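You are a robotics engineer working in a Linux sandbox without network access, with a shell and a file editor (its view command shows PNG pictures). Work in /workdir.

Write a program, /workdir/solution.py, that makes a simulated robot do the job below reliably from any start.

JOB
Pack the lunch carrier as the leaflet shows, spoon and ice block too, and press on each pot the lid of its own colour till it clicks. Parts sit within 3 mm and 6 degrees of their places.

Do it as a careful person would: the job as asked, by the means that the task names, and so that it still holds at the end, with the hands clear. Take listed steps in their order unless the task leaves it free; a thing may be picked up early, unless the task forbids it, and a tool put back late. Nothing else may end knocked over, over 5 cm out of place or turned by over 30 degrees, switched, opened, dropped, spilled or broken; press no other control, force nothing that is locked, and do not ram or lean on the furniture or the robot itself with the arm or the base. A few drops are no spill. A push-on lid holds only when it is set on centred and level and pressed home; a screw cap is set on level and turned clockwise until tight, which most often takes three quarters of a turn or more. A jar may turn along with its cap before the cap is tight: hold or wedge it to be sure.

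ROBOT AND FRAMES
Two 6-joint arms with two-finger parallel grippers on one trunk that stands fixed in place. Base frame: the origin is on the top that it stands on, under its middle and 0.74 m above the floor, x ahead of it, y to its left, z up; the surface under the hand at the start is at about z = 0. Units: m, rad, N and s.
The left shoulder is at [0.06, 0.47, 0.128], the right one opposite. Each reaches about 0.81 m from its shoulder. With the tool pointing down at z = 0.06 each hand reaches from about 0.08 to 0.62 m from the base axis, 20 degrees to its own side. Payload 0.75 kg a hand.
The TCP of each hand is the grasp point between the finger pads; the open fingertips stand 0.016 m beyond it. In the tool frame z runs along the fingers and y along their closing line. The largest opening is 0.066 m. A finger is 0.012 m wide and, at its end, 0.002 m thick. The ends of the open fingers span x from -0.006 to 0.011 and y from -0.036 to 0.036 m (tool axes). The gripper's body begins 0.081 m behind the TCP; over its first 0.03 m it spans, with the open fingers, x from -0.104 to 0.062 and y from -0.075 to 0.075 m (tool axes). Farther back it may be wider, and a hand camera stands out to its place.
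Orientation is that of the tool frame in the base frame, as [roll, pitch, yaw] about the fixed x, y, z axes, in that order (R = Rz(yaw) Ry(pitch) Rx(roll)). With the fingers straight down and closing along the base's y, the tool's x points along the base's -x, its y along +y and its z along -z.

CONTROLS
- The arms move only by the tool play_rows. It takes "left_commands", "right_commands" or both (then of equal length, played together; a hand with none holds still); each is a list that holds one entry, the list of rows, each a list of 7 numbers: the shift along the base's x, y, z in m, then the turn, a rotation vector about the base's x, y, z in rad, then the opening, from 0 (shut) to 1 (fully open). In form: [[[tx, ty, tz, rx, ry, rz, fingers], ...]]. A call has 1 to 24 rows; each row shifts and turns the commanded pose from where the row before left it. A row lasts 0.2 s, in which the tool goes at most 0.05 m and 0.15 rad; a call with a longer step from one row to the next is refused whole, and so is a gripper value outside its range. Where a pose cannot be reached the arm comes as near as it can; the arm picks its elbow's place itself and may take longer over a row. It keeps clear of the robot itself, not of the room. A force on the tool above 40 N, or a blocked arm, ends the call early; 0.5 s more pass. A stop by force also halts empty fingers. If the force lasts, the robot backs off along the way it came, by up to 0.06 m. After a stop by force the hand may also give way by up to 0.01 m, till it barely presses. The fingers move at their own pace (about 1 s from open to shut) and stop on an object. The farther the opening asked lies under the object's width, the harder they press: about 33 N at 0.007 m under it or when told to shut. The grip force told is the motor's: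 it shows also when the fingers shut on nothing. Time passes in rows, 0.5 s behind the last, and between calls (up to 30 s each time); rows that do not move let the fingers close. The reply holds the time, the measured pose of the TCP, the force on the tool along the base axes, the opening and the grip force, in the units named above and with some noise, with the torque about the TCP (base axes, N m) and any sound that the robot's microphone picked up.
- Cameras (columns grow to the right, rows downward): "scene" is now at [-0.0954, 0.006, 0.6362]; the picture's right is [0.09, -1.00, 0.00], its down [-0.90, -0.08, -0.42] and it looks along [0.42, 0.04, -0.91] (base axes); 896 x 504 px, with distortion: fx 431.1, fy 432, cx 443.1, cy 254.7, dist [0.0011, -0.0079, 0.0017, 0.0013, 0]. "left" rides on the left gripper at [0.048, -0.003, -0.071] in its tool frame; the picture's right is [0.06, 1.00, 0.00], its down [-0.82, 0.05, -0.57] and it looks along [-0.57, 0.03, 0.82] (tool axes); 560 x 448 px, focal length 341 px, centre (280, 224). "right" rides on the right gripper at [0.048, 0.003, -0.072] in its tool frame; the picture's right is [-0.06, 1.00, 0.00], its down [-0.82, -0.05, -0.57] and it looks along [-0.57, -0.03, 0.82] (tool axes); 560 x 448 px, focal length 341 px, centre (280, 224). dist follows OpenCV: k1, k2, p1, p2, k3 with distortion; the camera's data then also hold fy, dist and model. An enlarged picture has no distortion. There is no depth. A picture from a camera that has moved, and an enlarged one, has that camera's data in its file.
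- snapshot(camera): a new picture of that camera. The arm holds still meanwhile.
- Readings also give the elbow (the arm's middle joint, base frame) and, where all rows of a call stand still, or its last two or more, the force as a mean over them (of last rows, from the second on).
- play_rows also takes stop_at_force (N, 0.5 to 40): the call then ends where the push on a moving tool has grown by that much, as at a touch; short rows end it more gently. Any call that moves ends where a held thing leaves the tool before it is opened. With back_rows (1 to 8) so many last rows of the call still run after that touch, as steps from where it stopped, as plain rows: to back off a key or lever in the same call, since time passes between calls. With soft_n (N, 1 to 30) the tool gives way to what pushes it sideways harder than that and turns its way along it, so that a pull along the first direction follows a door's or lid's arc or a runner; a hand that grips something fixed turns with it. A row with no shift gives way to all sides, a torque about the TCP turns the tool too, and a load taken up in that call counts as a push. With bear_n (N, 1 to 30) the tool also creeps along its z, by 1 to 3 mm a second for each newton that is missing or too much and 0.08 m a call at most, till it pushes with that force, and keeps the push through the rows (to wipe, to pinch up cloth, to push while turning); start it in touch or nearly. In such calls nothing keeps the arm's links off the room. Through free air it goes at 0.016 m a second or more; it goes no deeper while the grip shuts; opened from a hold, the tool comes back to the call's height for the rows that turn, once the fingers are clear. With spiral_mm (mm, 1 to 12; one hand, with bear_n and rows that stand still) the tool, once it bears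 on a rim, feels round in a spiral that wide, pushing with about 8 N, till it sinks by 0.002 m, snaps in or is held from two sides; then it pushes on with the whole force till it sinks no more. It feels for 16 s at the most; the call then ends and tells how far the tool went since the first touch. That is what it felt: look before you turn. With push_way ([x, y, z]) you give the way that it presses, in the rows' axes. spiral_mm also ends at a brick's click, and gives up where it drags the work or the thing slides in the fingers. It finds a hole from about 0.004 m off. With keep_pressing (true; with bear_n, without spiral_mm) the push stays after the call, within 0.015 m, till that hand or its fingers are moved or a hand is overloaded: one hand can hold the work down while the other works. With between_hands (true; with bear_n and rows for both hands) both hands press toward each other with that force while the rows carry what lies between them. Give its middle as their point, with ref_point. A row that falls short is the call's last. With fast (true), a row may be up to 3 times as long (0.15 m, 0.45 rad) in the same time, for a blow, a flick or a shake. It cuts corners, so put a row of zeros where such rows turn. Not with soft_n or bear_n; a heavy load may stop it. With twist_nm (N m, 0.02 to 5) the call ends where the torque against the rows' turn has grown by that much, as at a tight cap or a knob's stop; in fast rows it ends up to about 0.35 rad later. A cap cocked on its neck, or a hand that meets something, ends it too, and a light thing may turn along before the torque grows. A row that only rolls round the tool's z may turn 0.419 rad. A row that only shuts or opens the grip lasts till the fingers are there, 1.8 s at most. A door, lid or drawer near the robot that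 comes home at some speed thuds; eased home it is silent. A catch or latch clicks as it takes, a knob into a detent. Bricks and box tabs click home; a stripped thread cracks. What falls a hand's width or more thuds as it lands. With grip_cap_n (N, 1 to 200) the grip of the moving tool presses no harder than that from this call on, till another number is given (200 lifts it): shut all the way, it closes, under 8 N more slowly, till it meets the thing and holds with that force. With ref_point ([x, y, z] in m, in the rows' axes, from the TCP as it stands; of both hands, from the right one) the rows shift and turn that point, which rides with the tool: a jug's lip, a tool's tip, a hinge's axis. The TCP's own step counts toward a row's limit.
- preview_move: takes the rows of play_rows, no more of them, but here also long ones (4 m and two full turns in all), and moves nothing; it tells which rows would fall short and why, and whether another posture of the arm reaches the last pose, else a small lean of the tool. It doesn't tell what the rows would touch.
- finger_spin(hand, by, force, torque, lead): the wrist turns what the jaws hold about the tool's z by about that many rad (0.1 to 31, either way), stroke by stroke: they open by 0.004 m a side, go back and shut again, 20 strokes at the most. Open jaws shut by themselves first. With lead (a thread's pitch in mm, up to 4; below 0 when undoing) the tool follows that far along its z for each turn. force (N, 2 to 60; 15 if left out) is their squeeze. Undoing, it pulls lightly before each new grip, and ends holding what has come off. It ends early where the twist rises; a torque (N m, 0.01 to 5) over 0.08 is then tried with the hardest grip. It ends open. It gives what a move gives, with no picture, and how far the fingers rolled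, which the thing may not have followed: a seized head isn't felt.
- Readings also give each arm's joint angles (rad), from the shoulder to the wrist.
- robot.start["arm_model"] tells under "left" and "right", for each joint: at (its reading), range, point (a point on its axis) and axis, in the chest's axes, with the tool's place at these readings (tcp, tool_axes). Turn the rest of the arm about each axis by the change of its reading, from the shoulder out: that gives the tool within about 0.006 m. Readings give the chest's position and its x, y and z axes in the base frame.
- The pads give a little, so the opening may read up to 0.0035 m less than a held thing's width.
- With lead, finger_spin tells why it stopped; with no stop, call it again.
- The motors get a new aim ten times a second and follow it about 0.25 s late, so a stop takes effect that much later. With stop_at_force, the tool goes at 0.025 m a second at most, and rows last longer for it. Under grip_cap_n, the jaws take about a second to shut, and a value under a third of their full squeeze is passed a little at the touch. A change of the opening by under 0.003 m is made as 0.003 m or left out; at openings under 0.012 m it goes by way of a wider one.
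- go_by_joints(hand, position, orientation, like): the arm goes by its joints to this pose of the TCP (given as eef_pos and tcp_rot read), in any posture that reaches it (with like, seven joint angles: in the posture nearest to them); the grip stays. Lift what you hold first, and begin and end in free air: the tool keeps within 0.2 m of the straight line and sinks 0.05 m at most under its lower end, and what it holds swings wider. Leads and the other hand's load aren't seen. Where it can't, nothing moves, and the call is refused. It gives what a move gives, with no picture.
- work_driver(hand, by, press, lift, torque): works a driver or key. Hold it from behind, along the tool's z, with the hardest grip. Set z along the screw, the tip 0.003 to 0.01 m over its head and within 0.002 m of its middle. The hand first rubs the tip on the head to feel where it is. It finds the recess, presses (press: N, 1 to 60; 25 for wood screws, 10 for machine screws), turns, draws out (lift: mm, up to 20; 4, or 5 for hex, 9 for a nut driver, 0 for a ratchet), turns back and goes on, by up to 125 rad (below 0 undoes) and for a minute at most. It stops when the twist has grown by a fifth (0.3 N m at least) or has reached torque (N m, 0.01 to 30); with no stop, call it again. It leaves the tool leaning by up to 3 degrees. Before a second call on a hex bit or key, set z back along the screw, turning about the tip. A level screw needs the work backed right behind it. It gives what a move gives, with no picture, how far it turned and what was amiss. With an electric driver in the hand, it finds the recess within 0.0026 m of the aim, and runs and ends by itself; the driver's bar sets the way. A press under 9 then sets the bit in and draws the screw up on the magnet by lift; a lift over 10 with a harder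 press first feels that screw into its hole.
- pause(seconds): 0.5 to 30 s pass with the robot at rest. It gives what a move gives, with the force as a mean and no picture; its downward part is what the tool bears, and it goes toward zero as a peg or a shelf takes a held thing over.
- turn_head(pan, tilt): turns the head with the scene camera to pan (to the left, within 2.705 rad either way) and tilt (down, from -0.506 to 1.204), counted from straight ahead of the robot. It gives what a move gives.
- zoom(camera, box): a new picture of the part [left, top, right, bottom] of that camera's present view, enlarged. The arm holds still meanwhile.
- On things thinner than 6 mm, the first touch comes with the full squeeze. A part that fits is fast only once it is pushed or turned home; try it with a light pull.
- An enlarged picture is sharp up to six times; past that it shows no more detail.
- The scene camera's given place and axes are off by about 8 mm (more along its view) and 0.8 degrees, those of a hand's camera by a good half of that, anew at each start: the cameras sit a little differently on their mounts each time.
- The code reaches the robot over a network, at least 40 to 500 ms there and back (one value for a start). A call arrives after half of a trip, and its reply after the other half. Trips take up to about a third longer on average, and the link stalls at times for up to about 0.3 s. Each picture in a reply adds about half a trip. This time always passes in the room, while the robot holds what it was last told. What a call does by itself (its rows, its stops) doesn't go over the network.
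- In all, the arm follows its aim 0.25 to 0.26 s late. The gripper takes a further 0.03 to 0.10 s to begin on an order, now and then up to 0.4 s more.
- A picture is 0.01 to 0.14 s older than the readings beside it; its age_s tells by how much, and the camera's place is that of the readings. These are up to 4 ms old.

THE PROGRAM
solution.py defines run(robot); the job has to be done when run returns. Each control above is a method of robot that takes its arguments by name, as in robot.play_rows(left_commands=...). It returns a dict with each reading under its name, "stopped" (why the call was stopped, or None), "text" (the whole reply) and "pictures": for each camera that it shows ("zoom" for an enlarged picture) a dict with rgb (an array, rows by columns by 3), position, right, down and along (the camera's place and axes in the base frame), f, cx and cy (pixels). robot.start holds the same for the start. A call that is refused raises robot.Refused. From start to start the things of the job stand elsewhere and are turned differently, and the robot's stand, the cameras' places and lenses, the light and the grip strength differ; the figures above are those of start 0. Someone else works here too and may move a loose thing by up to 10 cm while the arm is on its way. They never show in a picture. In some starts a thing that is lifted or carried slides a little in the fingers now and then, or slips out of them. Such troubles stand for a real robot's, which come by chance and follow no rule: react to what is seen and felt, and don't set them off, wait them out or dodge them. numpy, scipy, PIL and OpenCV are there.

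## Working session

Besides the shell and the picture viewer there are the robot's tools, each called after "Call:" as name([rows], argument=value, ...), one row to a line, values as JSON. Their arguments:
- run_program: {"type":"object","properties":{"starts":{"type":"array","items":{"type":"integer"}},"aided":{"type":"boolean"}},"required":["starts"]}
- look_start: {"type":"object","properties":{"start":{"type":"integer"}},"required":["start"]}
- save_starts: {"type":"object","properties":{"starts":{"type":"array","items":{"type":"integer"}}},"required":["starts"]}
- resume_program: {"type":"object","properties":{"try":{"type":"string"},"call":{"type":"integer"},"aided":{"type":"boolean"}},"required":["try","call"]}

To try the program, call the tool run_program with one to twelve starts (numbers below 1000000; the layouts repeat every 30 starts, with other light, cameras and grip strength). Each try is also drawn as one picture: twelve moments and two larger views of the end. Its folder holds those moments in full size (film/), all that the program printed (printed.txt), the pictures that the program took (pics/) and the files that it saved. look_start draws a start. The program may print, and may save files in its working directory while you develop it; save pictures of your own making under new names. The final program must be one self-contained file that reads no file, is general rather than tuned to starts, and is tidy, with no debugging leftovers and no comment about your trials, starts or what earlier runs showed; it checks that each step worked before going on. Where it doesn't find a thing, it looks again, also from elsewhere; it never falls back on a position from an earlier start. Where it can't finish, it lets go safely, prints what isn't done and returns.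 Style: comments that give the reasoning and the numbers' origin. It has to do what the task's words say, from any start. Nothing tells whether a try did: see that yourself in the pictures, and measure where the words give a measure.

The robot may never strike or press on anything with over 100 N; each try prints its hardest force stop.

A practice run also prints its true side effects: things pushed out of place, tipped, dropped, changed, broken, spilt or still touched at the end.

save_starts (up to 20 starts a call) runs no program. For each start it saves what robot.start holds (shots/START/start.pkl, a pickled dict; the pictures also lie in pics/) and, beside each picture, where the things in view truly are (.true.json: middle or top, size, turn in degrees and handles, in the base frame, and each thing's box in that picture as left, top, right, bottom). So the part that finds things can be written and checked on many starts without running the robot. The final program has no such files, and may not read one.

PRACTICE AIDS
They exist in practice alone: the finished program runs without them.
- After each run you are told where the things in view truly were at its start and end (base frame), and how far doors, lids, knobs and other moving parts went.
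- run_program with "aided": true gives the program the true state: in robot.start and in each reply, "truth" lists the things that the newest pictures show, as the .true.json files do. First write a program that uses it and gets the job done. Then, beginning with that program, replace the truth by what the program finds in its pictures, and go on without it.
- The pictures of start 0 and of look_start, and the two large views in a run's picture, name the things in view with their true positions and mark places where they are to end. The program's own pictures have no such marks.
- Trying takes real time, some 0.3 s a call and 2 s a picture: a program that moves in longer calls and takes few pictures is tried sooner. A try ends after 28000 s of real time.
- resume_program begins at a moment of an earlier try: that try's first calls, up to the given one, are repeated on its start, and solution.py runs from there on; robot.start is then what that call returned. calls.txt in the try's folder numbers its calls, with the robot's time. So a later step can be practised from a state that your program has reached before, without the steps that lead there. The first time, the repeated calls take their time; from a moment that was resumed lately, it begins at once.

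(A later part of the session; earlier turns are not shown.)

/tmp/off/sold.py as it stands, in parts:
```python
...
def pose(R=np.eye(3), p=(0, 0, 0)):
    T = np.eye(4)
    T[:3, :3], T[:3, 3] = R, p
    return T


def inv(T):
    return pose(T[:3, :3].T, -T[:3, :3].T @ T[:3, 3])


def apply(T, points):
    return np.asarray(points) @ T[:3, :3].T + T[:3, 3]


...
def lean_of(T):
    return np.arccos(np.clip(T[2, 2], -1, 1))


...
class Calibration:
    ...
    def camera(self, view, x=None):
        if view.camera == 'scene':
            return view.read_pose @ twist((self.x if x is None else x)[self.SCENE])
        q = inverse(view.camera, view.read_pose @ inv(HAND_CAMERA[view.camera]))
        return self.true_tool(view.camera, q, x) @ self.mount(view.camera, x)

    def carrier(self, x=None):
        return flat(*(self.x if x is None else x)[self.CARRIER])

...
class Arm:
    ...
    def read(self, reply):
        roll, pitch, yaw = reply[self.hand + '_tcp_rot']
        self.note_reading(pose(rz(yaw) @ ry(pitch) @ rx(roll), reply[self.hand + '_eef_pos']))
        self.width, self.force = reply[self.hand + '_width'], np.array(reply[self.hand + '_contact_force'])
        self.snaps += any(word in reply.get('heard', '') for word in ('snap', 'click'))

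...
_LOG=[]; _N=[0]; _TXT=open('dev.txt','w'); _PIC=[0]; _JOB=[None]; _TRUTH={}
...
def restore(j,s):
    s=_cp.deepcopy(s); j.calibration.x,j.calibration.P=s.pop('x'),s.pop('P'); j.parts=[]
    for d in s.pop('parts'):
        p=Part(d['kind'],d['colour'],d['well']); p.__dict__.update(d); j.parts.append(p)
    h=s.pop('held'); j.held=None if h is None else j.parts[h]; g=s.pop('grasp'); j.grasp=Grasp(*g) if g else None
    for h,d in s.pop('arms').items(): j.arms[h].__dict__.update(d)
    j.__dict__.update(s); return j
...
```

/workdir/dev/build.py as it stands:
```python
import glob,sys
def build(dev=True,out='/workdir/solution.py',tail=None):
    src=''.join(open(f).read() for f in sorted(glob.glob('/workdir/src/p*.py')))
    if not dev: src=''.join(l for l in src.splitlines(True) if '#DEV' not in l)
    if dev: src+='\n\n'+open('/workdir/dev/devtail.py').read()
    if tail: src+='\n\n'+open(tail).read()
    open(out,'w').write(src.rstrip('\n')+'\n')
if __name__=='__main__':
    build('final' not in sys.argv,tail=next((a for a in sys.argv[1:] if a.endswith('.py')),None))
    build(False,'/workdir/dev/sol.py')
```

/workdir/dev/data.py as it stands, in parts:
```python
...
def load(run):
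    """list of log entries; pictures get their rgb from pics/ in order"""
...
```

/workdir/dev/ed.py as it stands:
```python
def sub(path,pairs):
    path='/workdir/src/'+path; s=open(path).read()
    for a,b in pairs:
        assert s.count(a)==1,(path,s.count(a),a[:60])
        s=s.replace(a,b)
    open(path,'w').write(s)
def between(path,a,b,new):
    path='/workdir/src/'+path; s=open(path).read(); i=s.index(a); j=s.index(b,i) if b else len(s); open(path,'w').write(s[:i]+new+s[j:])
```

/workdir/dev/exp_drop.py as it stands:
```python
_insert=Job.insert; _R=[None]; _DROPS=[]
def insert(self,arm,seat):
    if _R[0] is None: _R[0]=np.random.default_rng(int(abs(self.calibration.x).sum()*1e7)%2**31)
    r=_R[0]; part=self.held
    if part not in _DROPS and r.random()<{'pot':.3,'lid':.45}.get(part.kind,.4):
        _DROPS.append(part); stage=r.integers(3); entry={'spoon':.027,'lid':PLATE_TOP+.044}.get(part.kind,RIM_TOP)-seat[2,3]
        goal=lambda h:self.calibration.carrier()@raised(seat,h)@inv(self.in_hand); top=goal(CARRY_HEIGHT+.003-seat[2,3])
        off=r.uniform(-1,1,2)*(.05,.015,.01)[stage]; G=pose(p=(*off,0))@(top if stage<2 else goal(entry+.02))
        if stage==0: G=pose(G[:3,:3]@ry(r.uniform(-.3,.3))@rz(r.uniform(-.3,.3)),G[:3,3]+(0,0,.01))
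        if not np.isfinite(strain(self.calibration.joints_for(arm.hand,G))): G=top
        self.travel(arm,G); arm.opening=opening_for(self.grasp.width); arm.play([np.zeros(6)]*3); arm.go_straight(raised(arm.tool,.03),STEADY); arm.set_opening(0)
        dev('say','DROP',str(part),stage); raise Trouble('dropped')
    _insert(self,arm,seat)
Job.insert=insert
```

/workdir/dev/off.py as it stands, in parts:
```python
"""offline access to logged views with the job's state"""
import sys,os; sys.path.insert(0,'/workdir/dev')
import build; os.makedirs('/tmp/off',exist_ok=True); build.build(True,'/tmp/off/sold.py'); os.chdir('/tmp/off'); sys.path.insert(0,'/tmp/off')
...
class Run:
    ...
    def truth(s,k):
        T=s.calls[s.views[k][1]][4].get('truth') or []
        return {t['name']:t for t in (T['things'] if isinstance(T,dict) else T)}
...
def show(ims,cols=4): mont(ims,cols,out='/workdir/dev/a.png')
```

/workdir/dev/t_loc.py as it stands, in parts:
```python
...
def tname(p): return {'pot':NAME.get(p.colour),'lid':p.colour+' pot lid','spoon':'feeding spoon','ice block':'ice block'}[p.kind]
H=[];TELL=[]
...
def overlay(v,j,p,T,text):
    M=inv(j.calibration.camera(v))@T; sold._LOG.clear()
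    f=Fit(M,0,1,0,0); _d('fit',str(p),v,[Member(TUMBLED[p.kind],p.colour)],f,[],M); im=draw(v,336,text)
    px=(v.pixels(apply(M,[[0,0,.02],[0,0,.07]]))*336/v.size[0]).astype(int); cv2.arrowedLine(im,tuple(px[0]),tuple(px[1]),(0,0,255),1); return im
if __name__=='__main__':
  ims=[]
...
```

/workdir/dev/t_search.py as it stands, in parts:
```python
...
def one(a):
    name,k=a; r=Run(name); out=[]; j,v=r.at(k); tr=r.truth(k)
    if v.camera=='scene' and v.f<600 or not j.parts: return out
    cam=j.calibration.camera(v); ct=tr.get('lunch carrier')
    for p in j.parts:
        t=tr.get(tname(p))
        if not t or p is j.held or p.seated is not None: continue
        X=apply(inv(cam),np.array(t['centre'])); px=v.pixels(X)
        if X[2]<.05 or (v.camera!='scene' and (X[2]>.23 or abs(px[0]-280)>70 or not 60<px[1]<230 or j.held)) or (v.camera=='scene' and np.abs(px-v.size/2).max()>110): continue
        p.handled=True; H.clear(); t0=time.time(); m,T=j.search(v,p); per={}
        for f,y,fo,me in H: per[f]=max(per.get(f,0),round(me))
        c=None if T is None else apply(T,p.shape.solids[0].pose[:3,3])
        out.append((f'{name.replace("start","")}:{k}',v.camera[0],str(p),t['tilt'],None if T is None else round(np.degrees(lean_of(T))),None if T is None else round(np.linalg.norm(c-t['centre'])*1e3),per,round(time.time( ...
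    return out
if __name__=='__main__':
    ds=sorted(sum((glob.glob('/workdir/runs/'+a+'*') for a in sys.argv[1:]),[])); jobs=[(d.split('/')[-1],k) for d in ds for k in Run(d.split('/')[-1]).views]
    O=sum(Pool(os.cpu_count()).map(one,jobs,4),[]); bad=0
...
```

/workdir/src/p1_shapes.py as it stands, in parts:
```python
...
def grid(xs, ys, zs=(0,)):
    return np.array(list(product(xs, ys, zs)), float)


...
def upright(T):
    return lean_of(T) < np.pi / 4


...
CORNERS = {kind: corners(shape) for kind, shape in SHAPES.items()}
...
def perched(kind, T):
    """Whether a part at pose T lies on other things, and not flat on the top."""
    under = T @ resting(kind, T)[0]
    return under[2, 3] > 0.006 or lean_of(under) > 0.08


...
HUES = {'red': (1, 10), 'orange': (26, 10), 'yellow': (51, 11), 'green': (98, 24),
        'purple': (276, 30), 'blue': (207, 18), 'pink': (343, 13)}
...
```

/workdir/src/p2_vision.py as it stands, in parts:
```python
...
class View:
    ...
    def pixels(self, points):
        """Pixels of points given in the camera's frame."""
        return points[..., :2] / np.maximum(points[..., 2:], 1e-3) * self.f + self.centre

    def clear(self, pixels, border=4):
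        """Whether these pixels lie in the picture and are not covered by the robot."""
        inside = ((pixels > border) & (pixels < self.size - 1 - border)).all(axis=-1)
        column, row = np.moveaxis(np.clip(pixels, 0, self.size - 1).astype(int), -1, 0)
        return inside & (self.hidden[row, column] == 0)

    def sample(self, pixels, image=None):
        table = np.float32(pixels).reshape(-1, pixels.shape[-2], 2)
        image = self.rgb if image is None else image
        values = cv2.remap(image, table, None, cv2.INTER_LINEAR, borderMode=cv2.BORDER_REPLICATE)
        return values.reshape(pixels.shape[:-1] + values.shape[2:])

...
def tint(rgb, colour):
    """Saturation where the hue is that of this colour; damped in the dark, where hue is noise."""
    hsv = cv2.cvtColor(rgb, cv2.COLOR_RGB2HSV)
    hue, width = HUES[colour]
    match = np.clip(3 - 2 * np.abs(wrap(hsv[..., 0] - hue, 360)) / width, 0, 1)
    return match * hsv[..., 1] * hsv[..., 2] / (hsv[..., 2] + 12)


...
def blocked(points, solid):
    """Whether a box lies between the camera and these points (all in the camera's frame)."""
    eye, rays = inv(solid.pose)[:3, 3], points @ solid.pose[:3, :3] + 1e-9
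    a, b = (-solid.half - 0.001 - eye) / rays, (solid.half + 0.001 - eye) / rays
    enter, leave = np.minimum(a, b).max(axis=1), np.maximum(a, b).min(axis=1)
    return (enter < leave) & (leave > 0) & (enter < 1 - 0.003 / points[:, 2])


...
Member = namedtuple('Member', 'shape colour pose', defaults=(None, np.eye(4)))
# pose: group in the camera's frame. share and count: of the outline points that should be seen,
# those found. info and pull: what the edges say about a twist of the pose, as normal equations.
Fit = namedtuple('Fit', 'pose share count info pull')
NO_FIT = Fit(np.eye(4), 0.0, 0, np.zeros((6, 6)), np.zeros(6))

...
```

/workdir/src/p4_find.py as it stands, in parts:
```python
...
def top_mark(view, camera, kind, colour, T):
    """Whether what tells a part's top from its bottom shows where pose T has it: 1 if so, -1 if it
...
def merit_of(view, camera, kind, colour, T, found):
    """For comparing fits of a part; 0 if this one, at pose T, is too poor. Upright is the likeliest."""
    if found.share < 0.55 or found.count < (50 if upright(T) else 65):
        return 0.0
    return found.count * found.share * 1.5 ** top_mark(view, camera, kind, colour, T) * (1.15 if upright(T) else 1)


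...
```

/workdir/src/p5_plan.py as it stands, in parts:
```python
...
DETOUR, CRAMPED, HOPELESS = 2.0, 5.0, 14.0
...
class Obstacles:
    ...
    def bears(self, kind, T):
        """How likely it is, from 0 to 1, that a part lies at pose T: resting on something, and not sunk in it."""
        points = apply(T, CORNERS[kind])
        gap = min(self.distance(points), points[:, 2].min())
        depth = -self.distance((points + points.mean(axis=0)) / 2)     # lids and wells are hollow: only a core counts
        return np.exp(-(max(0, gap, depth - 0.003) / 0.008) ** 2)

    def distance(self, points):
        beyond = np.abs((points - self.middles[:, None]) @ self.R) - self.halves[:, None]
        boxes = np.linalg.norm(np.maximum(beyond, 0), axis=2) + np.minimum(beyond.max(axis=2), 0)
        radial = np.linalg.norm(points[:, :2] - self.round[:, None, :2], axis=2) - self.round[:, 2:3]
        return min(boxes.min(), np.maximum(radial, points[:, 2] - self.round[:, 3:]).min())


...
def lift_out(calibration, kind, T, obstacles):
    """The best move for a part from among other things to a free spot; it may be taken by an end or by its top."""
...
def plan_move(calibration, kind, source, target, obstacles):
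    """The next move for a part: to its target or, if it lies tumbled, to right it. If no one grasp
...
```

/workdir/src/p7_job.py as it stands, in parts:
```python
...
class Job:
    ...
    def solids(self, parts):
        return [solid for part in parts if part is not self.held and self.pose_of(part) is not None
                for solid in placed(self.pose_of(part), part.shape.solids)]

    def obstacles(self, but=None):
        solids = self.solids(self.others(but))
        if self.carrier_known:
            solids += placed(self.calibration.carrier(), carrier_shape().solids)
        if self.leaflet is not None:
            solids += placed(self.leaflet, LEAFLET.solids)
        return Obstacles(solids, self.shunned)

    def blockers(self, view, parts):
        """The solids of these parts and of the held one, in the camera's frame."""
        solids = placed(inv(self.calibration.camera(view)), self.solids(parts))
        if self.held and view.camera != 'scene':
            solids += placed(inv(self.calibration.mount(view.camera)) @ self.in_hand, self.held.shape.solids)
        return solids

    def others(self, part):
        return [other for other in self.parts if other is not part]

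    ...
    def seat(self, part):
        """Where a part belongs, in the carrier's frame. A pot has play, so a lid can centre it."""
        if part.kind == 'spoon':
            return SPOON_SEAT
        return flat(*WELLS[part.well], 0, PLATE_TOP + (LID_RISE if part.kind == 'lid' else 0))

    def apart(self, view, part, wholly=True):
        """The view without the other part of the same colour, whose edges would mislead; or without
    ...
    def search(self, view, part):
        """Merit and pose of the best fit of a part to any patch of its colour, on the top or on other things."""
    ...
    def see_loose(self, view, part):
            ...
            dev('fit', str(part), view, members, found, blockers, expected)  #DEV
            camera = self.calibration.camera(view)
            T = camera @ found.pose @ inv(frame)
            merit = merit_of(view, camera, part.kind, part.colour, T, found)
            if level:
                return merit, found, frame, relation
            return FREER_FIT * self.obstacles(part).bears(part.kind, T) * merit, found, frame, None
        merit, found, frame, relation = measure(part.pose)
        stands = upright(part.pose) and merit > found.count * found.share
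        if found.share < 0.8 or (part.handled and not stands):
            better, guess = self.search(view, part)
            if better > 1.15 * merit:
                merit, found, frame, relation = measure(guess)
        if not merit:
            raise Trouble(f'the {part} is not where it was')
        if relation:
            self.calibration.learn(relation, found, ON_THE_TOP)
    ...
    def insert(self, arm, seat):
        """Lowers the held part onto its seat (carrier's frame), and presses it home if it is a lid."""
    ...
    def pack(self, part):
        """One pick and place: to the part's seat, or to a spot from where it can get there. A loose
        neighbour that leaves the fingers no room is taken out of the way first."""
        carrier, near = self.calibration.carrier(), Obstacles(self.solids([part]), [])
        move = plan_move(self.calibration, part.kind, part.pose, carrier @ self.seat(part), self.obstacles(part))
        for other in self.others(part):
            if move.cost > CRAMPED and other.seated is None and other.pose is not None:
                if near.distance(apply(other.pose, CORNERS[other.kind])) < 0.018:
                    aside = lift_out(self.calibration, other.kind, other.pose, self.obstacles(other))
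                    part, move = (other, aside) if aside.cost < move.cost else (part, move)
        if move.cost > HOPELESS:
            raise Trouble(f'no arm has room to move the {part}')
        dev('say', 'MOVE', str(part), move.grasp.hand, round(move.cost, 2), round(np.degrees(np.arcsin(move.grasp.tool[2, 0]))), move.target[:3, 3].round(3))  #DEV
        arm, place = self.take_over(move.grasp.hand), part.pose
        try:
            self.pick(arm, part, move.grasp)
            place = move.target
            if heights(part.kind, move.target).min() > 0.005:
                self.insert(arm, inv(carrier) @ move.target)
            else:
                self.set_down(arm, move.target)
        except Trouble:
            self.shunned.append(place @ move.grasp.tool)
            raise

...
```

```bash
cd /workdir && python - <<'E'
import sys; sys.path.insert(0,'/workdir/dev')
from ed import *
between('p7_job.py',"        carrier, near = self.calibration.carrier()","        if move.cost > HOPELESS:",'''        carrier, points = self.calibration.carrier(), apply(part.pose, CORNERS[part.kind])
        move = plan_move(self.calibration, part.kind, part.pose, carrier @ self.seat(part), self.obstacles(part))
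        for other in [other for other in self.others(part) if other.pose is not None and move.cost > CRAMPED]:
            if np.linalg.norm(apply(other.pose, CORNERS[other.kind])[:, None] - points, axis=2).min() < 0.02:
                aside = lift_out(self.calibration, other.kind, other.pose, self.obstacles(other))
                part, move = (other, aside) if aside.cost < move.cost else (part, move)
''')
s=open('dev/t_search.py').read()
s=s.replace("for f,y,fo,me in H:","for f,y,fo,me,_ in H:").replace("        X=apply(inv(cam)","        if 'HARD' in os.environ and t['tilt']<5 and t['centre'][2]<p.shape.solids[0].half[2]+.004: continue\n        X=apply(inv(cam)")
open('dev/t_search.py','w').write(s)
E
grep -n "\.pose = \|\.pose, \|pose = " src/p7_job.py | grep "part\.\|held\." | cut -c1-170
cat > dev/t_plan2.py <<'E'
from off import *
import time
def at(name,call):
    r=Run(name); e=[e for e in r.L if e[0]=='mark' and e[1]>=call and e[2]!='trouble'][0]
    j,v=r.at(1); restore(j,e[3]); return j,next(p for p in j.parts if str(p)==e[2])
for name,call in [('026_start3',226),('026_start3',192),('026_start3',173),('026_start2',115),('026_start3',1386),('026_start5',270),('026_start5',422)]:
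    j,p=at(name,call); t=time.time(); m=plan_move(j.calibration,p.kind,p.pose,j.calibration.carrier()@j.seat(p),j.obstacles(p))
    print(name,call,p,round(np.degrees(lean_of(p.pose))),perched(p.kind,p.pose),round(m.cost,2),m.grasp and (m.grasp.hand,(p.pose@m.grasp.tool)[2].round(2),m.target[:3,3].round(2),round(np.degrees(lean_of(m.target)))),round(time.time()-t,1))
E
cd dev && python t_plan2.py
```

```text
234:                part.pose = None if part.handled else self.spot_upright(view, part)
237:                    part.pose = self.spot_fallen(view, part, places[part])
293:        part.pose = max(alike, key=lambda T: np.trace(inv(part.pose) @ T))
400:            arm.settle(backed_off(part.pose @ grasp.tool, part.kind, part.pose, 0.008), 0.002)
436:        part.pose = arm.tool @ self.in_hand
439:        clear = backed_off(tool, part.kind, part.pose, 0.01)
450:        part.pose = spot
514:            part.pose = self.calibration.carrier() @ (seat if seen is None else seen)
516:        part.done, part.seated, part.pose = part.kind != 'lid' or part.clicked, seat, None
555:            part.seated, part.pose = None, self.pose_of(part)       # to be taken off and set on anew
578:        carrier, points = self.calibration.carrier(), apply(part.pose, CORNERS[part.kind])
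579:        move = plan_move(self.calibration, part.kind, part.pose, carrier @ self.seat(part), self.obstacles(part))
602:            self.held.pose, self.held = flat(*self.arms[self.grasp.hand].tool[:2, 3]), None
026_start3 226 orange lid 90 False 1.25 ('left', array([ 0.71,  0.  , -0.71,  0.04]), array([0.39, 0.21, 0.  ]), 0) 9.4
026_start3 192 orange lid 180 False 0.59 ('left', array([ 0.62,  0.  , -0.79,  0.02]), array([0.3 , 0.13, 0.03]), 90) 36.3
026_start3 173 orange lid 180 False 3.87 ('left', array([-0.  , -0.  , -1.  ,  0.02]), array([0.27, 0.12, 0.01]), 180) 46.7
026_start2 115 yellow pot 98 True 2.06 ('left', array([ 0.12, -0.09, -0.99,  0.06]), array([0.41, 0.48, 0.02]), 90) 1.0
026_start3 1386 yellow lid 99 True 1.52 ('left', array([-0.16, -0.3 , -0.94,  0.08]), array([0.27, 0.11, 0.03]), 90) 0.9
026_start5 270 yellow lid 170 True 0.09 ('left', array([-0.01,  0.17, -0.99,  0.03]), array([0.39, 0.3 , 0.01]), 180) 1.2
026_start5 422 blue ice block 95 True 0.44 ('right', array([-0.17, -0.18, -0.97,  0.07]), array([ 0.36, -0.29,  0.02]), 90) 0.6
```

```bash
cd /workdir/dev && time HARD=1 python t_search.py 026_start2 026_start5 026_start1 026_start6 026_start7 > /tmp/ts.txt 2>&1; cut -c1-150 /tmp/ts.txt
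```

```text
Still running in the background as job /tmp/bash_jobs.1000/7358ec95956d (pid 2452).
```

```bash
cut -c1-130 /tmp/ts.txt
```

```text
BAD 026_2:71 l orange lid 90 42 40 {0: 66, 90: 84, 180: 41, 46: 88, 135: 48} 8.3
BAD 026_2:73 l orange lid 90 34 51 {0: 113, 90: 76, 180: 76, 46: 120, 135: 70} 12.4
BAD 026_2:74 l orange lid 90 41 46 {0: 24, 90: 90, 180: 103, 46: 210, 135: 118} 20.1
BAD 026_2:75 l orange lid 90 41 46 {0: 98, 90: 87, 180: 71, 46: 191, 135: 111} 19.8
BAD 026_2:81 l orange lid 90 85 56 {0: 106, 90: 96, 180: 67, 46: 58, 135: 56} 21.8
BAD 026_2:82 l orange lid 90 9 40 {0: 121, 90: 97, 180: 74, 46: 59, 135: 76} 17.2
BAD 026_2:86 l orange lid 90 43 40 {0: 31, 90: 75, 180: 57, 46: 83, 135: 51} 18.9
BAD 026_2:87 l orange lid 90 55 39 {0: 27, 90: 0, 180: 0, 46: 55, 135: 56} 13.7
BAD 026_2:94 l orange lid 90 None None {0: 0, 90: 0, 180: 0, 46: 0, 135: 0} 3.8
BAD 026_5:95 l blue ice block 90 None None {0: 0, 90: 0, 46: 0} 8.3
BAD 026_6:93 s blue ice block 66 35 6 {0: 71, 90: 106, 46: 206} 26.3
BAD 026_6:97 l blue ice block 66 103 4 {0: 51, 90: 106, 46: 72} 14.3
BAD 026_6:99 l blue ice block 66 41 5 {0: 147, 90: 144, 46: 144} 15.5
185 bad 13 by tilt {0: 76, 90: 83, 180: 10} time 11.6 39.6
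```

```bash
cd /workdir/dev && cat > t_one.py <<'E'
from t_loc import *
ims=[]
for a in sys.argv[1:]:
    name,k=a.split(':'); k=int(k); r=Run(name.replace('_','_start')); j,v=r.at(k); e=[e for e in r.fits[k] if e[2].split()[0] in HUES]
    p=next(p for p in j.parts if e[0][2]==str(p)); p.handled=True; H.clear(); sold._LOG.clear()
    m,T=j.search(v,p); va=j.apart(v,p,False); w=copy(v); w.rgb=v.rgb*(1-.6*va.hidden[...,None]); ob=j.obstacles(p)
    if T is not None: ims.append(overlay(w,j,p,T,f'best {m:.0f} {ob.bears(p.kind,T):.2f}'))
    t=r.truth(k)[tname(p)]; ok=[h for h in H if abs(np.degrees(lean_of(h[4]))-t['tilt'])<15 and h[3]]
    if ok: h=max(ok,key=lambda h:h[3]); ims.append(overlay(w,j,p,h[4],f'm{h[3]:.0f} n{h[2].count} {h[2].share:.2f} {ob.bears(p.kind,h[4]):.2f}'))
show(ims,4)
E
python t_one.py 026_2:71 026_2:74 026_2:82 026_2:86
```

```text
(no output)
```

View /workdir/dev/a.png

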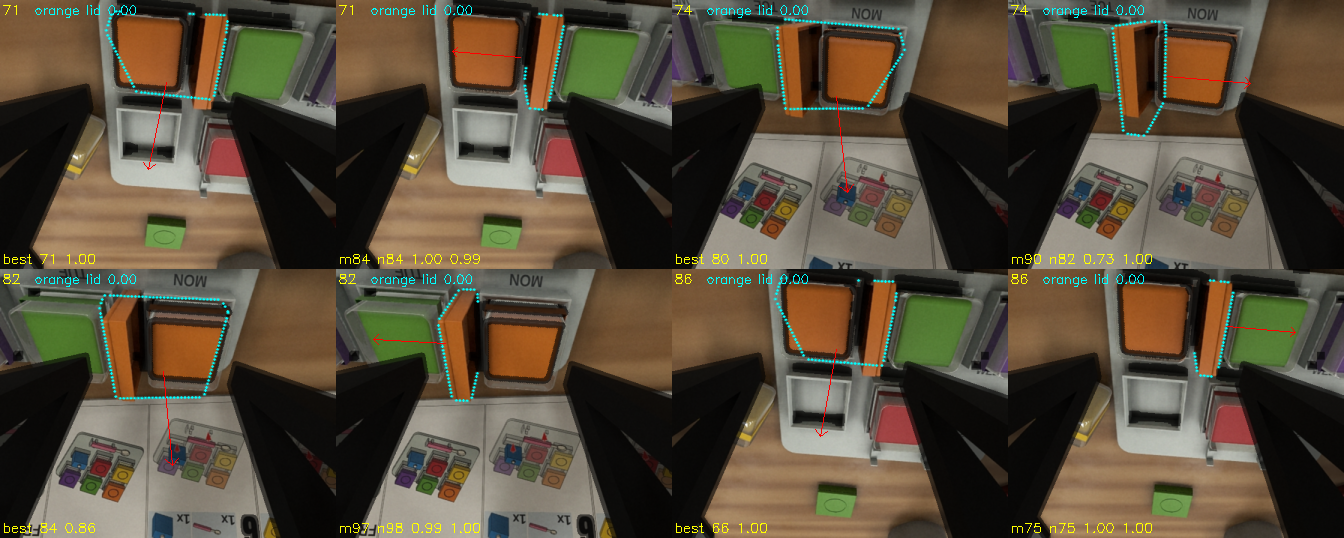

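```bash
cd /workdir/dev && cat > t_hyp.py <<'E'
from t_loc import *
import glob,pickle
from multiprocessing import Pool
def one(a):
    name,k=a; r=Run(name); out=[]; j,v=r.at(k); tr=r.truth(k)
    if v.camera=='scene' and v.f<600 or not j.parts: return out
    cam=j.calibration.camera(v)
    for p in j.parts:
        t=tr.get(tname(p))
        if not t or p is j.held or p.seated is not None: continue
        easy=t['tilt']<5 and t['centre'][2]<p.shape.solids[0].half[2]+.004
        if easy and k%4: continue
        X=apply(inv(cam),np.array(t['centre'])); px=v.pixels(X)
        if X[2]<.05 or (v.camera!='scene' and (X[2]>.23 or abs(px[0]-280)>70 or not 60<px[1]<230 or j.held)) or (v.camera=='scene' and np.abs(px-v.size/2).max()>110): continue
        if name=='026_start3' and 62<k<300: continue
        p.handled=True; H.clear(); j.search(v,p); ob=j.obstacles(p); hs=[]; lev=tint(v.rgb,p.colour); bl=j.blockers(v,j.others(p))
        for f,floor,fo,me,T in H:
            if fo.share<.5 or fo.count<30: continue
            b=p.shape.solids[0]; P=apply(inv(cam)@T@b.pose,grid(*[np.linspace(-.85,.85,6)]*3)*b.half); keep=v.clear(v.pixels(P))
            for s in bl: keep&=~blocked(P,s)
            vals=v.sample(v.pixels(P),lev)[keep]
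            hs.append(dict(floor=floor,count=fo.count,share=fo.share,mark=top_mark(v,cam,p.kind,p.colour,T),lean=np.degrees(lean_of(T)),c=apply(T,b.pose[:3,3]),bears=ob.bears(p.kind,T),clear=ob.distance(apply(T,CORNERS[p.kind])),vals=vals))
        out.append((f'{name.replace("start","")}:{k}',v.camera,p.kind,p.colour,t['tilt'],np.array(t['centre']),hs))
    return out
if __name__=='__main__':
    ds=sorted(sum((glob.glob('/workdir/runs/'+a+'*') for a in sys.argv[1:]),[])); jobs=[(d.split('/')[-1],k) for d in ds for k in Run(d.split('/')[-1]).views]
    pickle.dump(sum(Pool(2).map(one,jobs,4),[]),open('/workdir/dev/hyp.pkl','wb'))
E
OMP_NUM_THREADS=1 OPENBLAS_NUM_THREADS=1 nohup python t_hyp.py 026 025 023 > /tmp/th.txt 2>&1; cat /tmp/th.txt | tail
```

```text
Still running in the background as job /tmp/bash_jobs.1000/878c83aa0db9 (pid 2800).
```

```bash
cd /workdir/dev && cat /tmp/th.txt | tail -3; cat > t_score.py <<'E'
import pickle,numpy as np,itertools
D=pickle.load(open('hyp.pkl','rb')); print(len(D))
def ev(ps,pf,pc,thr,free,show=False):
    bad=[];none=0
    for name,cam,kind,col,tilt,c,hs in D:
        best=(0,None)
        for h in hs:
            up=h['lean']<45
            if h['share']<.55 or h['count']<(50 if up else 65): continue
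            fill=1 if kind=='pot' or not len(h['vals']) else (h['vals']>thr).mean()
            m=h['count']**pc*h['share']**ps*fill**pf*1.5**h['mark']*(1.15 if up else 1)*(free*h['bears'] if h['floor'] else h['clear']>-.003)
            if m>best[0]: best=(m,h)
        h=best[1]
        if h is None: none+=1
        elif abs(h['lean']-tilt)>20 or np.linalg.norm(h['c']-c)>.033: bad.append(f"{name} {cam[0]} {col} {kind} {tilt} {h['lean']:.0f} {np.linalg.norm(h['c']-c)*1e3:.0f} n{h['count']} {h['share']:.2f}")
    if show: print('\n'.join(bad))
    return len(bad),none
if __name__=='__main__':
    for pc in (1,.7):
        for ps in (1,2,3,4): print(pc,ps,[ev(ps,pf,pc,.25,fr)[0] for fr in (.8,.7) for pf in (0,2,5)])
    print(ev(3,0,1,.25,.8,True))
E
python t_score.py
```

```text
379
1 1 [20, 20, 20, 20, 19, 20]
1 2 [16, 18, 18, 16, 18, 18]
1 3 [17, 18, 18, 17, 18, 18]
1 4 [18, 18, 18, 18, 18, 18]
0.7 1 [23, 20, 20, 22, 19, 20]
0.7 2 [17, 18, 19, 17, 18, 19]
0.7 3 [18, 18, 18, 18, 18, 18]
0.7 4 [18, 18, 18, 18, 18, 18]
026_2:87 l orange lid 90 55 39 n70 0.79
026_3:51 l orange lid 180 0 6 n173 0.99
026_3:301 s green lid 120 45 6 n131 0.98
026_3:302 s green lid 120 45 6 n132 0.99
026_3:351 s yellow lid 55 81 8 n103 0.82
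026_3:352 s yellow lid 55 81 5 n102 0.81
026_3:353 l yellow lid 55 4 21 n53 0.71
026_3:356 r yellow lid 55 125 7 n70 0.81
026_3:360 s yellow lid 55 99 8 n99 0.80
026_3:361 s yellow lid 55 99 5 n102 0.81
026_3:362 l yellow lid 55 23 40 n59 0.59
026_3:366 s yellow lid 55 81 5 n98 0.79
026_3:367 s yellow lid 55 81 5 n109 0.87
026_3:376 r pink spoon 0 0 35 n143 0.99
026_3:413 r yellow pot 0 133 57 n74 0.81
026_6:93 s blue ice block 66 35 6 n151 0.79
026_6:97 l blue ice block 66 103 4 n94 0.75
(17, 14)
```

```bash
cd /workdir && python - <<'E'
import sys; sys.path.insert(0,'/workdir/dev')
from ed import *
sub('p4_find.py',[("""    return found.count * found.share * 1.5 ** top_mark(view, camera, kind, colour, T) * (1.15 if upright(T) else 1)""",
"""    return found.merit * 1.5 ** top_mark(view, camera, kind, colour, T) * (1.15 if upright(T) else 1)""")])
between('p2_vision.py',"# pose: group in the camera's frame. share","NO_FIT =",'''

class Fit(namedtuple('Fit', 'pose share count info pull')):
    """pose: group in the camera's frame. share and count: of the outline points that should be seen,
    those found. info and pull: what the edges say about a twist of the pose, as normal equations."""

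    @property
    def merit(self):
        """A small outline that is all found beats a large one that chance edges fill in part."""
        return self.count * self.share ** 2


''')
sub('p7_job.py',[("merit > found.count * found.share","merit > found.merit")])
E
grep -n "count \* " src/*.py | cut -c1-160; cd dev; python show2.py 3 440 026_3:50,51,52; sed -n '293,320p' ../runs/026_start3/dev.txt | grep -v "mv \|TRUE" | cut -c1-170; python - <<'E'
import pickle
for name,cam,kind,col,tilt,c,hs in pickle.load(open('hyp.pkl','rb')):
    if name=='026_3:51': print(sorted({(round(h['lean']),h['count'],round(h['share'],2),h['mark'],h['floor']) for h in hs if h['share']>.9}))
E
```

```text
src/p2_vision.py:159:        return self.count * self.share ** 2
src/p2_vision.py:240:        best = max(best, other, key=lambda f: f.count * f.share)
src/p7_job.py:112:            if nudged.count * nudged.share > max(45, 1.3 * found.count * found.share):
[173] MOVE orange lid left 1.28 0 [0.27  0.12  0.013]
[178]   fit orange lid pic48 0.80 n138 d [ 1.1 -0.7  0.8] [0 2 1]
[178] search orange lid [(109, 180, array([0.397, 0.068, 0.014])), (84, 179, array([0.397, 0.068, 0.014])), (73, 162, array([0.408, 0.068, 0.039])), (127, 84, array([0.44
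[181]   fit orange lid pic49 0.74 n175 d [ 0.1  0.1 -0. ] [0 0 1]
[181] search orange lid [(118, 1, array([0.427, 0.063, 0.044])), (130, 180, array([0.397, 0.068, 0.013])), (111, 176, array([0.395, 0.069, 0.012])), (70, 89, array([0.421
[182]   TEXT stopped in row 6 (left hand): the force on the tool changed by as much as was asked
[184] picked orange lid 0.0554 [-1.1  1.8  0.2  8.3  4.4 -3.2]
[187]   fit held orange lid pic50 0.96 n221 d [ 0.7 -0.  -0.1] [ 0 -2 -1]
[192]   fit orange lid pic51 0.87 n152 d [ 0.2  0.8 -0.2] [0 0 3]
[192] search orange lid [(132, 0, array([0.269, 0.12 , 0.001]))]
[192] MOVE orange lid left 0.59 -38 [0.303 0.126 0.028]
[(0, 173, np.float64(0.99), np.float32(-1.0), 0)]
```

View /workdir/dev/a.png

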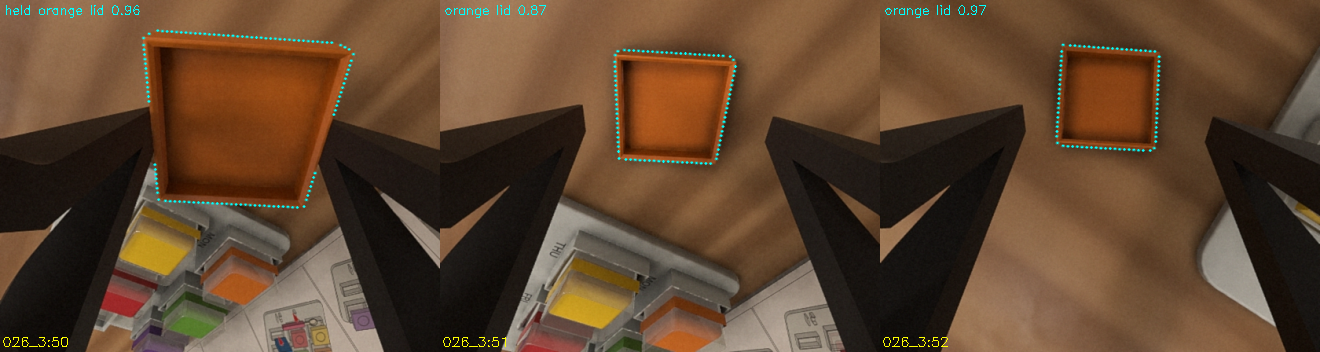

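```bash
cd /workdir/dev && sed -i 's/def ev(ps,pf,pc,thr,free,show=False):/def ev(ps,pf,pc,thr,free,show=False,mk=1.5):/; s/1.5\*\*h/mk**h/' t_score.py && python - <<'E'
from t_score import *
print([(mk,ev(2,0,1,.25,.8,mk=mk)[0]) for mk in (1.3,1.5,1.75,2,2.5)]); ev(2,0,1,.25,.8,True,2)
E
```

```text
379
[(1.3, 16), (1.5, 16), (1.75, 15), (2, 19), (2.5, 23)]
026_1:59 l orange lid 180 43 25 n177 0.82
026_2:87 l orange lid 90 55 39 n70 0.79
026_3:49 l orange lid 180 3 57 n115 0.72
026_3:301 s green lid 120 45 6 n131 0.98
026_3:302 s green lid 120 45 6 n132 0.99
026_3:351 s yellow lid 55 81 8 n103 0.82
026_3:352 s yellow lid 55 81 5 n102 0.81
026_3:353 l yellow lid 55 4 21 n53 0.71
026_3:356 r yellow lid 55 125 7 n70 0.81
026_3:360 s yellow lid 55 99 8 n99 0.80
026_3:361 s yellow lid 55 99 5 n102 0.81
026_3:362 l yellow lid 55 23 40 n59 0.59
026_3:367 s yellow lid 55 81 5 n109 0.87
026_3:376 r pink spoon 0 0 35 n143 0.99
026_3:413 r yellow pot 0 133 57 n74 0.81
026_6:93 s blue ice block 66 35 6 n151 0.79
026_6:97 l blue ice block 66 103 4 n94 0.75
026_6:98 l blue ice block 66 12 4 n93 0.57
026_6:99 l blue ice block 66 41 5 n112 0.76
```

```bash
cd /workdir && sed -i 's/found.merit \* 1.5 \*\* top_mark/found.merit * 1.7 ** top_mark/' src/p4_find.py && python dev/build.py dev/exp_drop.py && python -c "import ast;ast.parse(open('solution.py').read())" && awk 'length>120' dev/sol.py
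```

```text
(no output)
```

Call:
run_program(starts=[2,3,5,8,9,10], aided=true)

```text
start 2: the program ran to its end; ended at 2172 s after 734 calls; force stops 0; side effects: none; picture: runs/027_start2/film.png
truly, at the start (base frame, m): lunch carrier middle [0.304, 0.052, 0.014], turned -99.0 degrees; carrot pot middle [0.302, 0.351, 0.022], turned -116.0 degrees; pea pot middle [0.112, 0.039, 0.022], turned -16.0 degrees; plum pot middle [0.119, 0.272, 0.022], turned 113.0 degrees; mango pot middle [0.391, 0.468, 0.022], turned 32.0 degrees; beetroot pot middle [0.316, 0.258, 0.022], turned 53.0 degrees; ice block middle [0.231, 0.44, 0.032], turned -145.0 degrees; feeding spoon middle [0.261, -0.304, 0.006], turned 36.0 degrees; orange pot lid middle [0.253, -0.149, 0.007], turned -14.0 degrees; green pot lid middle [0.116, 0.134, 0.007], turned -102.0 degrees; purple pot lid middle [0.419, -0.226, 0.007], turned -52.0 degrees; yellow pot lid middle [0.066, -0.297, 0.007], turned -111.0 degrees; red pot lid middle [0.108, -0.124, 0.007], turned -61.0 degrees; leaflet middle [0.548, 0.076, 0.133], turned -91.0 degrees
truly, at the end (base frame, m): lunch carrier middle [0.291, 0.067, 0.014], turned -96.0 degrees; carrot pot middle [0.36, 0.139, 0.032], turned -96.0 degrees; pea pot middle [0.352, 0.061, 0.032], turned -4.0 degrees; plum pot middle [0.344, -0.02, 0.032], turned -96.0 degrees; mango pot middle [0.28, 0.147, 0.032], turned -95.0 degrees; beetroot pot middle [0.273, 0.068, 0.032], turned -6.0 degrees; ice block middle [0.263, -0.01, 0.042], turned 84.0 degrees; feeding spoon middle [0.208, 0.082, 0.024], turned -96.0 degrees; orange pot lid middle [0.36, 0.139, 0.052], turned 84.0 degrees; green pot lid middle [0.352, 0.061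, 0.052], turned -94.0 degrees; purple pot lid middle [0.344, -0.02, 0.052], turned -96.0 degrees; yellow pot lid middle [0.28, 0.147, 0.052], turned 85.0 degrees; red pot lid middle [0.273, 0.068, 0.052], turned 174.0 degrees
dropped
dropped
the fingers met something at the purple lid
no arm has room to move the purple lid
the fingers did not shut on the purple lid
the purple lid has moved
the red lid has moved
dropped
The carrier is packed.
real 2754 cpu 1023 pics 182

start 3: the program ran to its end; ended at 1177 s after 548 calls; force stops 0; side effects: none; picture: runs/027_start3/film.png
truly, at the start (base frame, m): lunch carrier middle [0.306, -0.1, 0.014], turned -90.0 degrees; carrot pot middle [0.308, 0.126, 0.022], turned -113.0 degrees; pea pot middle [0.311, 0.226, 0.022], turned -146.0 degrees; plum pot middle [0.104, 0.093, 0.022], turned -121.0 degrees; mango pot middle [0.396, 0.281, 0.022], turned 120.0 degrees; beetroot pot middle [0.111, -0.152, 0.022], turned 138.0 degrees; ice block middle [0.173, 0.285, 0.032], turned 33.0 degrees; feeding spoon middle [0.394, -0.549, 0.006], turned 22.0 degrees; orange pot lid middle [0.327, -0.324, 0.007], turned 100.0 degrees; green pot lid middle [0.057, -0.283, 0.007], turned -17.0 degrees; purple pot lid middle [0.167, -0.302, 0.007], turned -95.0 degrees; yellow pot lid middle [0.235, -0.523, 0.007], turned 105.0 degrees; red pot lid middle [0.479, -0.387, 0.007], turned -67.0 degrees; leaflet middle [0.524, -0.098, 0.133], turned -90.0 degrees
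truly, at the end (base frame, m): lunch carrier middle [0.307, -0.099, 0.014], turned -90.0 degrees; carrot pot middle [0.367, -0.02, 0.032], turned 0.0 degrees; pea pot middle [0.367, -0.1, 0.032], turned 0.0 degrees; plum pot middle [0.367, -0.18, 0.032], turned -180.0 degrees; mango pot middle [0.288, -0.02, 0.032], turned 90.0 degrees; beetroot pot middle [0.288, -0.098, 0.032], turned -180.0 degrees; ice block middle [0.287, -0.18, 0.042], turned -90.0 degrees; feeding spoon middle [0.223, -0.095, 0.024], turned -90.0 degrees; orange pot lid middle [0.367, -0.02, 0.052], turned -180.0 degrees; green pot lid middle [0.367, -0.1, 0.052], turned 90.0 degrees; purple pot lid middle [0.367, -0.18, 0.052], turned -90.0 degrees; yellow pot lid middle [0.288, -0.02, 0.052], turned -180.0 degrees; red pot lid middle [0.288, -0.098, 0.052], turned 90.0 degrees
dropped
dropped
dropped
The carrier is packed.
real 1298 cpu 278 pics 125

start 5: the program ran to its end; ended at 1732 s after 638 calls; force stops 0; side effects: none; picture: runs/027_start5/film.png
truly, at the start (base frame, m): lunch carrier middle [0.306, 0.0, 0.014], turned -90.0 degrees; carrot pot middle [0.091, 0.288, 0.022], turned -121.0 degrees; pea pot middle [0.369, 0.419, 0.022], turned 115.0 degrees; plum pot middle [0.313, 0.176, 0.022], turned 161.0 degrees; mango pot middle [0.411, 0.302, 0.022], turned 39.0 degrees; beetroot pot middle [0.177, 0.372, 0.022], turned 148.0 degrees; ice block middle [0.453, 0.157, 0.032], turned -123.0 degrees; feeding spoon middle [0.42, -0.396, 0.006], turned -126.0 degrees; orange pot lid middle [0.268, -0.194, 0.007], turned 100.0 degrees; green pot lid middle [0.391, -0.249, 0.007], turned 42.0 degrees; purple pot lid middle [0.309, -0.342, 0.007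], turned 180.0 degrees; yellow pot lid middle [0.143, -0.163, 0.007], turned -73.0 degrees; red pot lid middle [0.046, -0.328, 0.007], turned -76.0 degrees; leaflet middle [0.6, -0.052, 0.133], turned -91.0 degrees
truly, at the end (base frame, m): lunch carrier middle [0.307, 0.001, 0.014], turned -90.0 degrees; carrot pot middle [0.367, 0.082, 0.032], turned -90.0 degrees; pea pot middle [0.369, 0.002, 0.032], turned 0.0 degrees; plum pot middle [0.368, -0.079, 0.032], turned 0.0 degrees; mango pot middle [0.288, 0.08, 0.032], turned 0.0 degrees; beetroot pot middle [0.289, 0.002, 0.032], turned 0.0 degrees; ice block middle [0.287, -0.078, 0.042], turned 90.0 degrees; feeding spoon middle [0.223, 0.008, 0.024], turned -90.0 degrees; orange pot lid middle [0.367, 0.082, 0.052], turned 0.0 degrees; green pot lid middle [0.369, 0.002, 0.052], turned 90.0 degrees; purple pot lid middle [0.368, -0.079, 0.052], turned -90.0 degrees; yellow pot lid middle [0.288, 0.08, 0.052], turned 90.0 degrees; red pot lid middle [0.289, 0.002, 0.052], turned -90.0 degrees
dropped
dropped
stopped in row 11 (left hand): the held thing left the tool; the commanded pose is now the measured one
dropped
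stopped in row 18 (right hand): the held thing left the tool; the commanded pose is now the measured one
dropped
the purple lid is not where it was
dropped
The carrier is packed.
real 2010 cpu 561 pics 148

start 8: the program ran to its end; ended at 2635 s after 840 calls; force stops 0; side effects: none; picture: runs/027_start8/film.png
truly, at the start (base frame, m): lunch carrier middle [0.327, 0.023, 0.014], turned -89.0 degrees; carrot pot middle [0.275, 0.34, 0.022], turned 61.0 degrees; pea pot middle [0.045, 0.288, 0.022], turned 3.0 degrees; plum pot middle [0.151, -0.073, 0.022], turned 86.0 degrees; mango pot middle [0.352, 0.242, 0.022], turned 121.0 degrees; beetroot pot middle [0.449, 0.255, 0.022], turned -2.0 degrees; ice block middle [0.598, 0.32, 0.032], turned 51.0 degrees; feeding spoon middle [0.5, -0.425, 0.006], turned 86.0 degrees; orange pot lid middle [0.372, -0.282, 0.007], turned -107.0 degrees; green pot lid middle [0.234, -0.236, 0.007], turned 79.0 degrees; purple pot lid middle [0.346, -0.386, 0.007], turned -125.0 degrees; yellow pot lid middle [0.211, -0.399, 0.007], turned 44.0 degrees; red pot lid middle [0.346, -0.159, 0.007], turned 8.0 degrees; leaflet middle [0.586, -0.061, 0.133], turned -82.0 degrees
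truly, at the end (base frame, m): lunch carrier middle [0.327, 0.023, 0.014], turned -89.0 degrees; carrot pot middle [0.387, 0.105, 0.032], turned 1.0 degrees; pea pot middle [0.389, 0.024, 0.032], turned -90.0 degrees; plum pot middle [0.389, -0.055, 0.032], turned 91.0 degrees; mango pot middle [0.307, 0.104, 0.032], turned 90.0 degrees; beetroot pot middle [0.308, 0.024, 0.032], turned -89.0 degrees; ice block middle [0.308, -0.057, 0.042], turned -89.0 degrees; feeding spoon middle [0.378, -0.174, 0.01], turned -180.0 degrees; orange pot lid middle [0.387, 0.105, 0.052], turned -89.0 degrees; green pot lid middle [0.452, 0.302, 0.028], turned -60.0 degrees; purple pot lid middle [0.389, -0.055, 0.052], turned -89.0 degrees; yellow pot lid middle [0.307, 0.104, 0.052], turned -180.0 degrees; red pot lid middle [0.308, 0.024, 0.052], turned -89.0 degrees
dropped
dropped
the green lid is not where it was
the green lid has moved
the green lid is not where it was
the green lid is not where it was
the green lid has moved
the green lid has moved
the green lid has moved
the green lid has moved
dropped
dropped
the fingers met something at the red lid
the fingers met something at the red lid
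the fingers met something at the red lid
the fingers met something at the red lid
dropped
the pink spoon has moved
the pink spoon has moved
no arm has room to move the pink spoon
the fingers met something at the pink spoon
the pink spoon has moved
the pink spoon is not where it was
the pink spoon has moved
the pink spoon is not where it was
dropped
the blue ice block is not where it was
the blue ice block has moved
the blue ice block is not where it was
Not done: green lid, pink spoon
real 3124 cpu 1136 pics 245

start 9: the program ran to its end; ended at 728 s after 409 calls; force stops 0; side effects: none; picture: runs/027_start9/film.png
truly, at the start (base frame, m): lunch carrier middle [0.258, -0.041, 0.014], turned -94.0 degrees; carrot pot middle [0.199, 0.196, 0.022], turned 87.0 degrees; pea pot middle [0.365, 0.322, 0.022], turned -43.0 degrees; plum pot middle [0.056, 0.108, 0.022], turned 130.0 degrees; mango pot middle [0.473, 0.313, 0.022], turned 171.0 degrees; beetroot pot middle [0.073, 0.269, 0.022], turned -170.0 degrees; ice block middle [0.27, 0.138, 0.032], turned 131.0 degrees; feeding spoon middle [0.342, -0.443, 0.006], turned 11.0 degrees; orange pot lid middle [0.228, -0.229, 0.007], turned -126.0 degrees; green pot lid middle [0.069, -0.092, 0.007], turned 52.0 degrees; purple pot lid middle [0.328, -0.283, 0.007], turned -158.0 degrees; yellow pot lid middle [0.178, -0.316, 0.007], turned -10.0 degrees; red pot lid middle [0.512, -0.324, 0.007], turned 98.0 degrees; leaflet middle [0.502, -0.044, 0.133], turned -93.0 degrees
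truly, at the end (base frame, m): lunch carrier middle [0.258, -0.041, 0.014], turned -94.0 degrees; carrot pot middle [0.324, 0.036, 0.032], turned 86.0 degrees; pea pot middle [0.319, -0.044, 0.032], turned -94.0 degrees; plum pot middle [0.314, -0.124, 0.032], turned 86.0 degrees; mango pot middle [0.244, 0.042, 0.032], turned 86.0 degrees; beetroot pot middle [0.24, -0.04, 0.032], turned 176.0 degrees; ice block middle [0.233, -0.118, 0.042], turned -94.0 degrees; feeding spoon middle [0.175, -0.027, 0.024], turned -94.0 degrees; orange pot lid middle [0.324, 0.036, 0.052], turned 176.0 degrees; green pot lid middle [0.319, -0.044, 0.052], turned 176.0 degrees; purple pot lid middle [0.314, -0.124, 0.052], turned 86.0 degrees; yellow pot lid middle [0.244, 0.042, 0.052], turned 86.0 degrees; red pot lid middle [0.24, -0.04, 0.052], turned -94.0 degrees
stopped in row 9 (right hand): the held thing left the tool; the commanded pose is now the measured one
dropped
dropped
dropped
The carrier is packed.
real 777 cpu 108 pics 98

start 10: the program ran to its end; ended at 1252 s after 544 calls; force stops 0; side effects: none; picture: runs/027_start10/film.png
truly, at the start (base frame, m): lunch carrier middle [0.229, -0.135, 0.014], turned -107.0 degrees; carrot pot middle [0.046, 0.145, 0.022], turned 145.0 degrees; pea pot middle [0.403, 0.299, 0.022], turned -163.0 degrees; plum pot middle [0.286, 0.139, 0.022], turned -31.0 degrees; mango pot middle [0.131, 0.277, 0.022], turned 17.0 degrees; beetroot pot middle [0.41, 0.128, 0.022], turned -44.0 degrees; ice block middle [0.22, 0.256, 0.032], turned -90.0 degrees; feeding spoon middle [0.346, -0.464, 0.006], turned -74.0 degrees; orange pot lid middle [0.185, -0.363, 0.007], turned -123.0 degrees; green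 pot lid middle [0.194, -0.463, 0.007], turned 180.0 degrees; purple pot lid middle [0.543, -0.33, 0.007], turned 18.0 degrees; yellow pot lid middle [0.276, -0.346, 0.007], turned -176.0 degrees; red pot lid middle [0.446, -0.317, 0.007], turned -28.0 degrees; leaflet middle [0.597, -0.017, 0.133], turned -85.0 degrees
truly, at the end (base frame, m): lunch carrier middle [0.23, -0.134, 0.014], turned -107.0 degrees; carrot pot middle [0.313, -0.075, 0.032], turned -107.0 degrees; pea pot middle [0.289, -0.152, 0.032], turned -17.0 degrees; plum pot middle [0.265, -0.229, 0.032], turned -107.0 degrees; mango pot middle [0.236, -0.053, 0.032], turned 73.0 degrees; beetroot pot middle [0.212, -0.129, 0.032], turned -107.0 degrees; ice block middle [0.187, -0.206, 0.042], turned -107.0 degrees; feeding spoon middle [0.152, -0.103, 0.024], turned -107.0 degrees; orange pot lid middle [0.313, -0.075, 0.052], turned 73.0 degrees; green pot lid middle [0.289, -0.152, 0.052], turned 163.0 degrees; purple pot lid middle [0.265, -0.229, 0.052], turned 163.0 degrees; yellow pot lid middle [0.236, -0.053, 0.052], turned -107.0 degrees; red pot lid middle [0.212, -0.129, 0.052], turned -18.0 degrees
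dropped
the fingers did not shut on the orange pot
the orange pot has moved
dropped
dropped
dropped
The carrier is packed.
real 1498 cpu 398 pics 135
```

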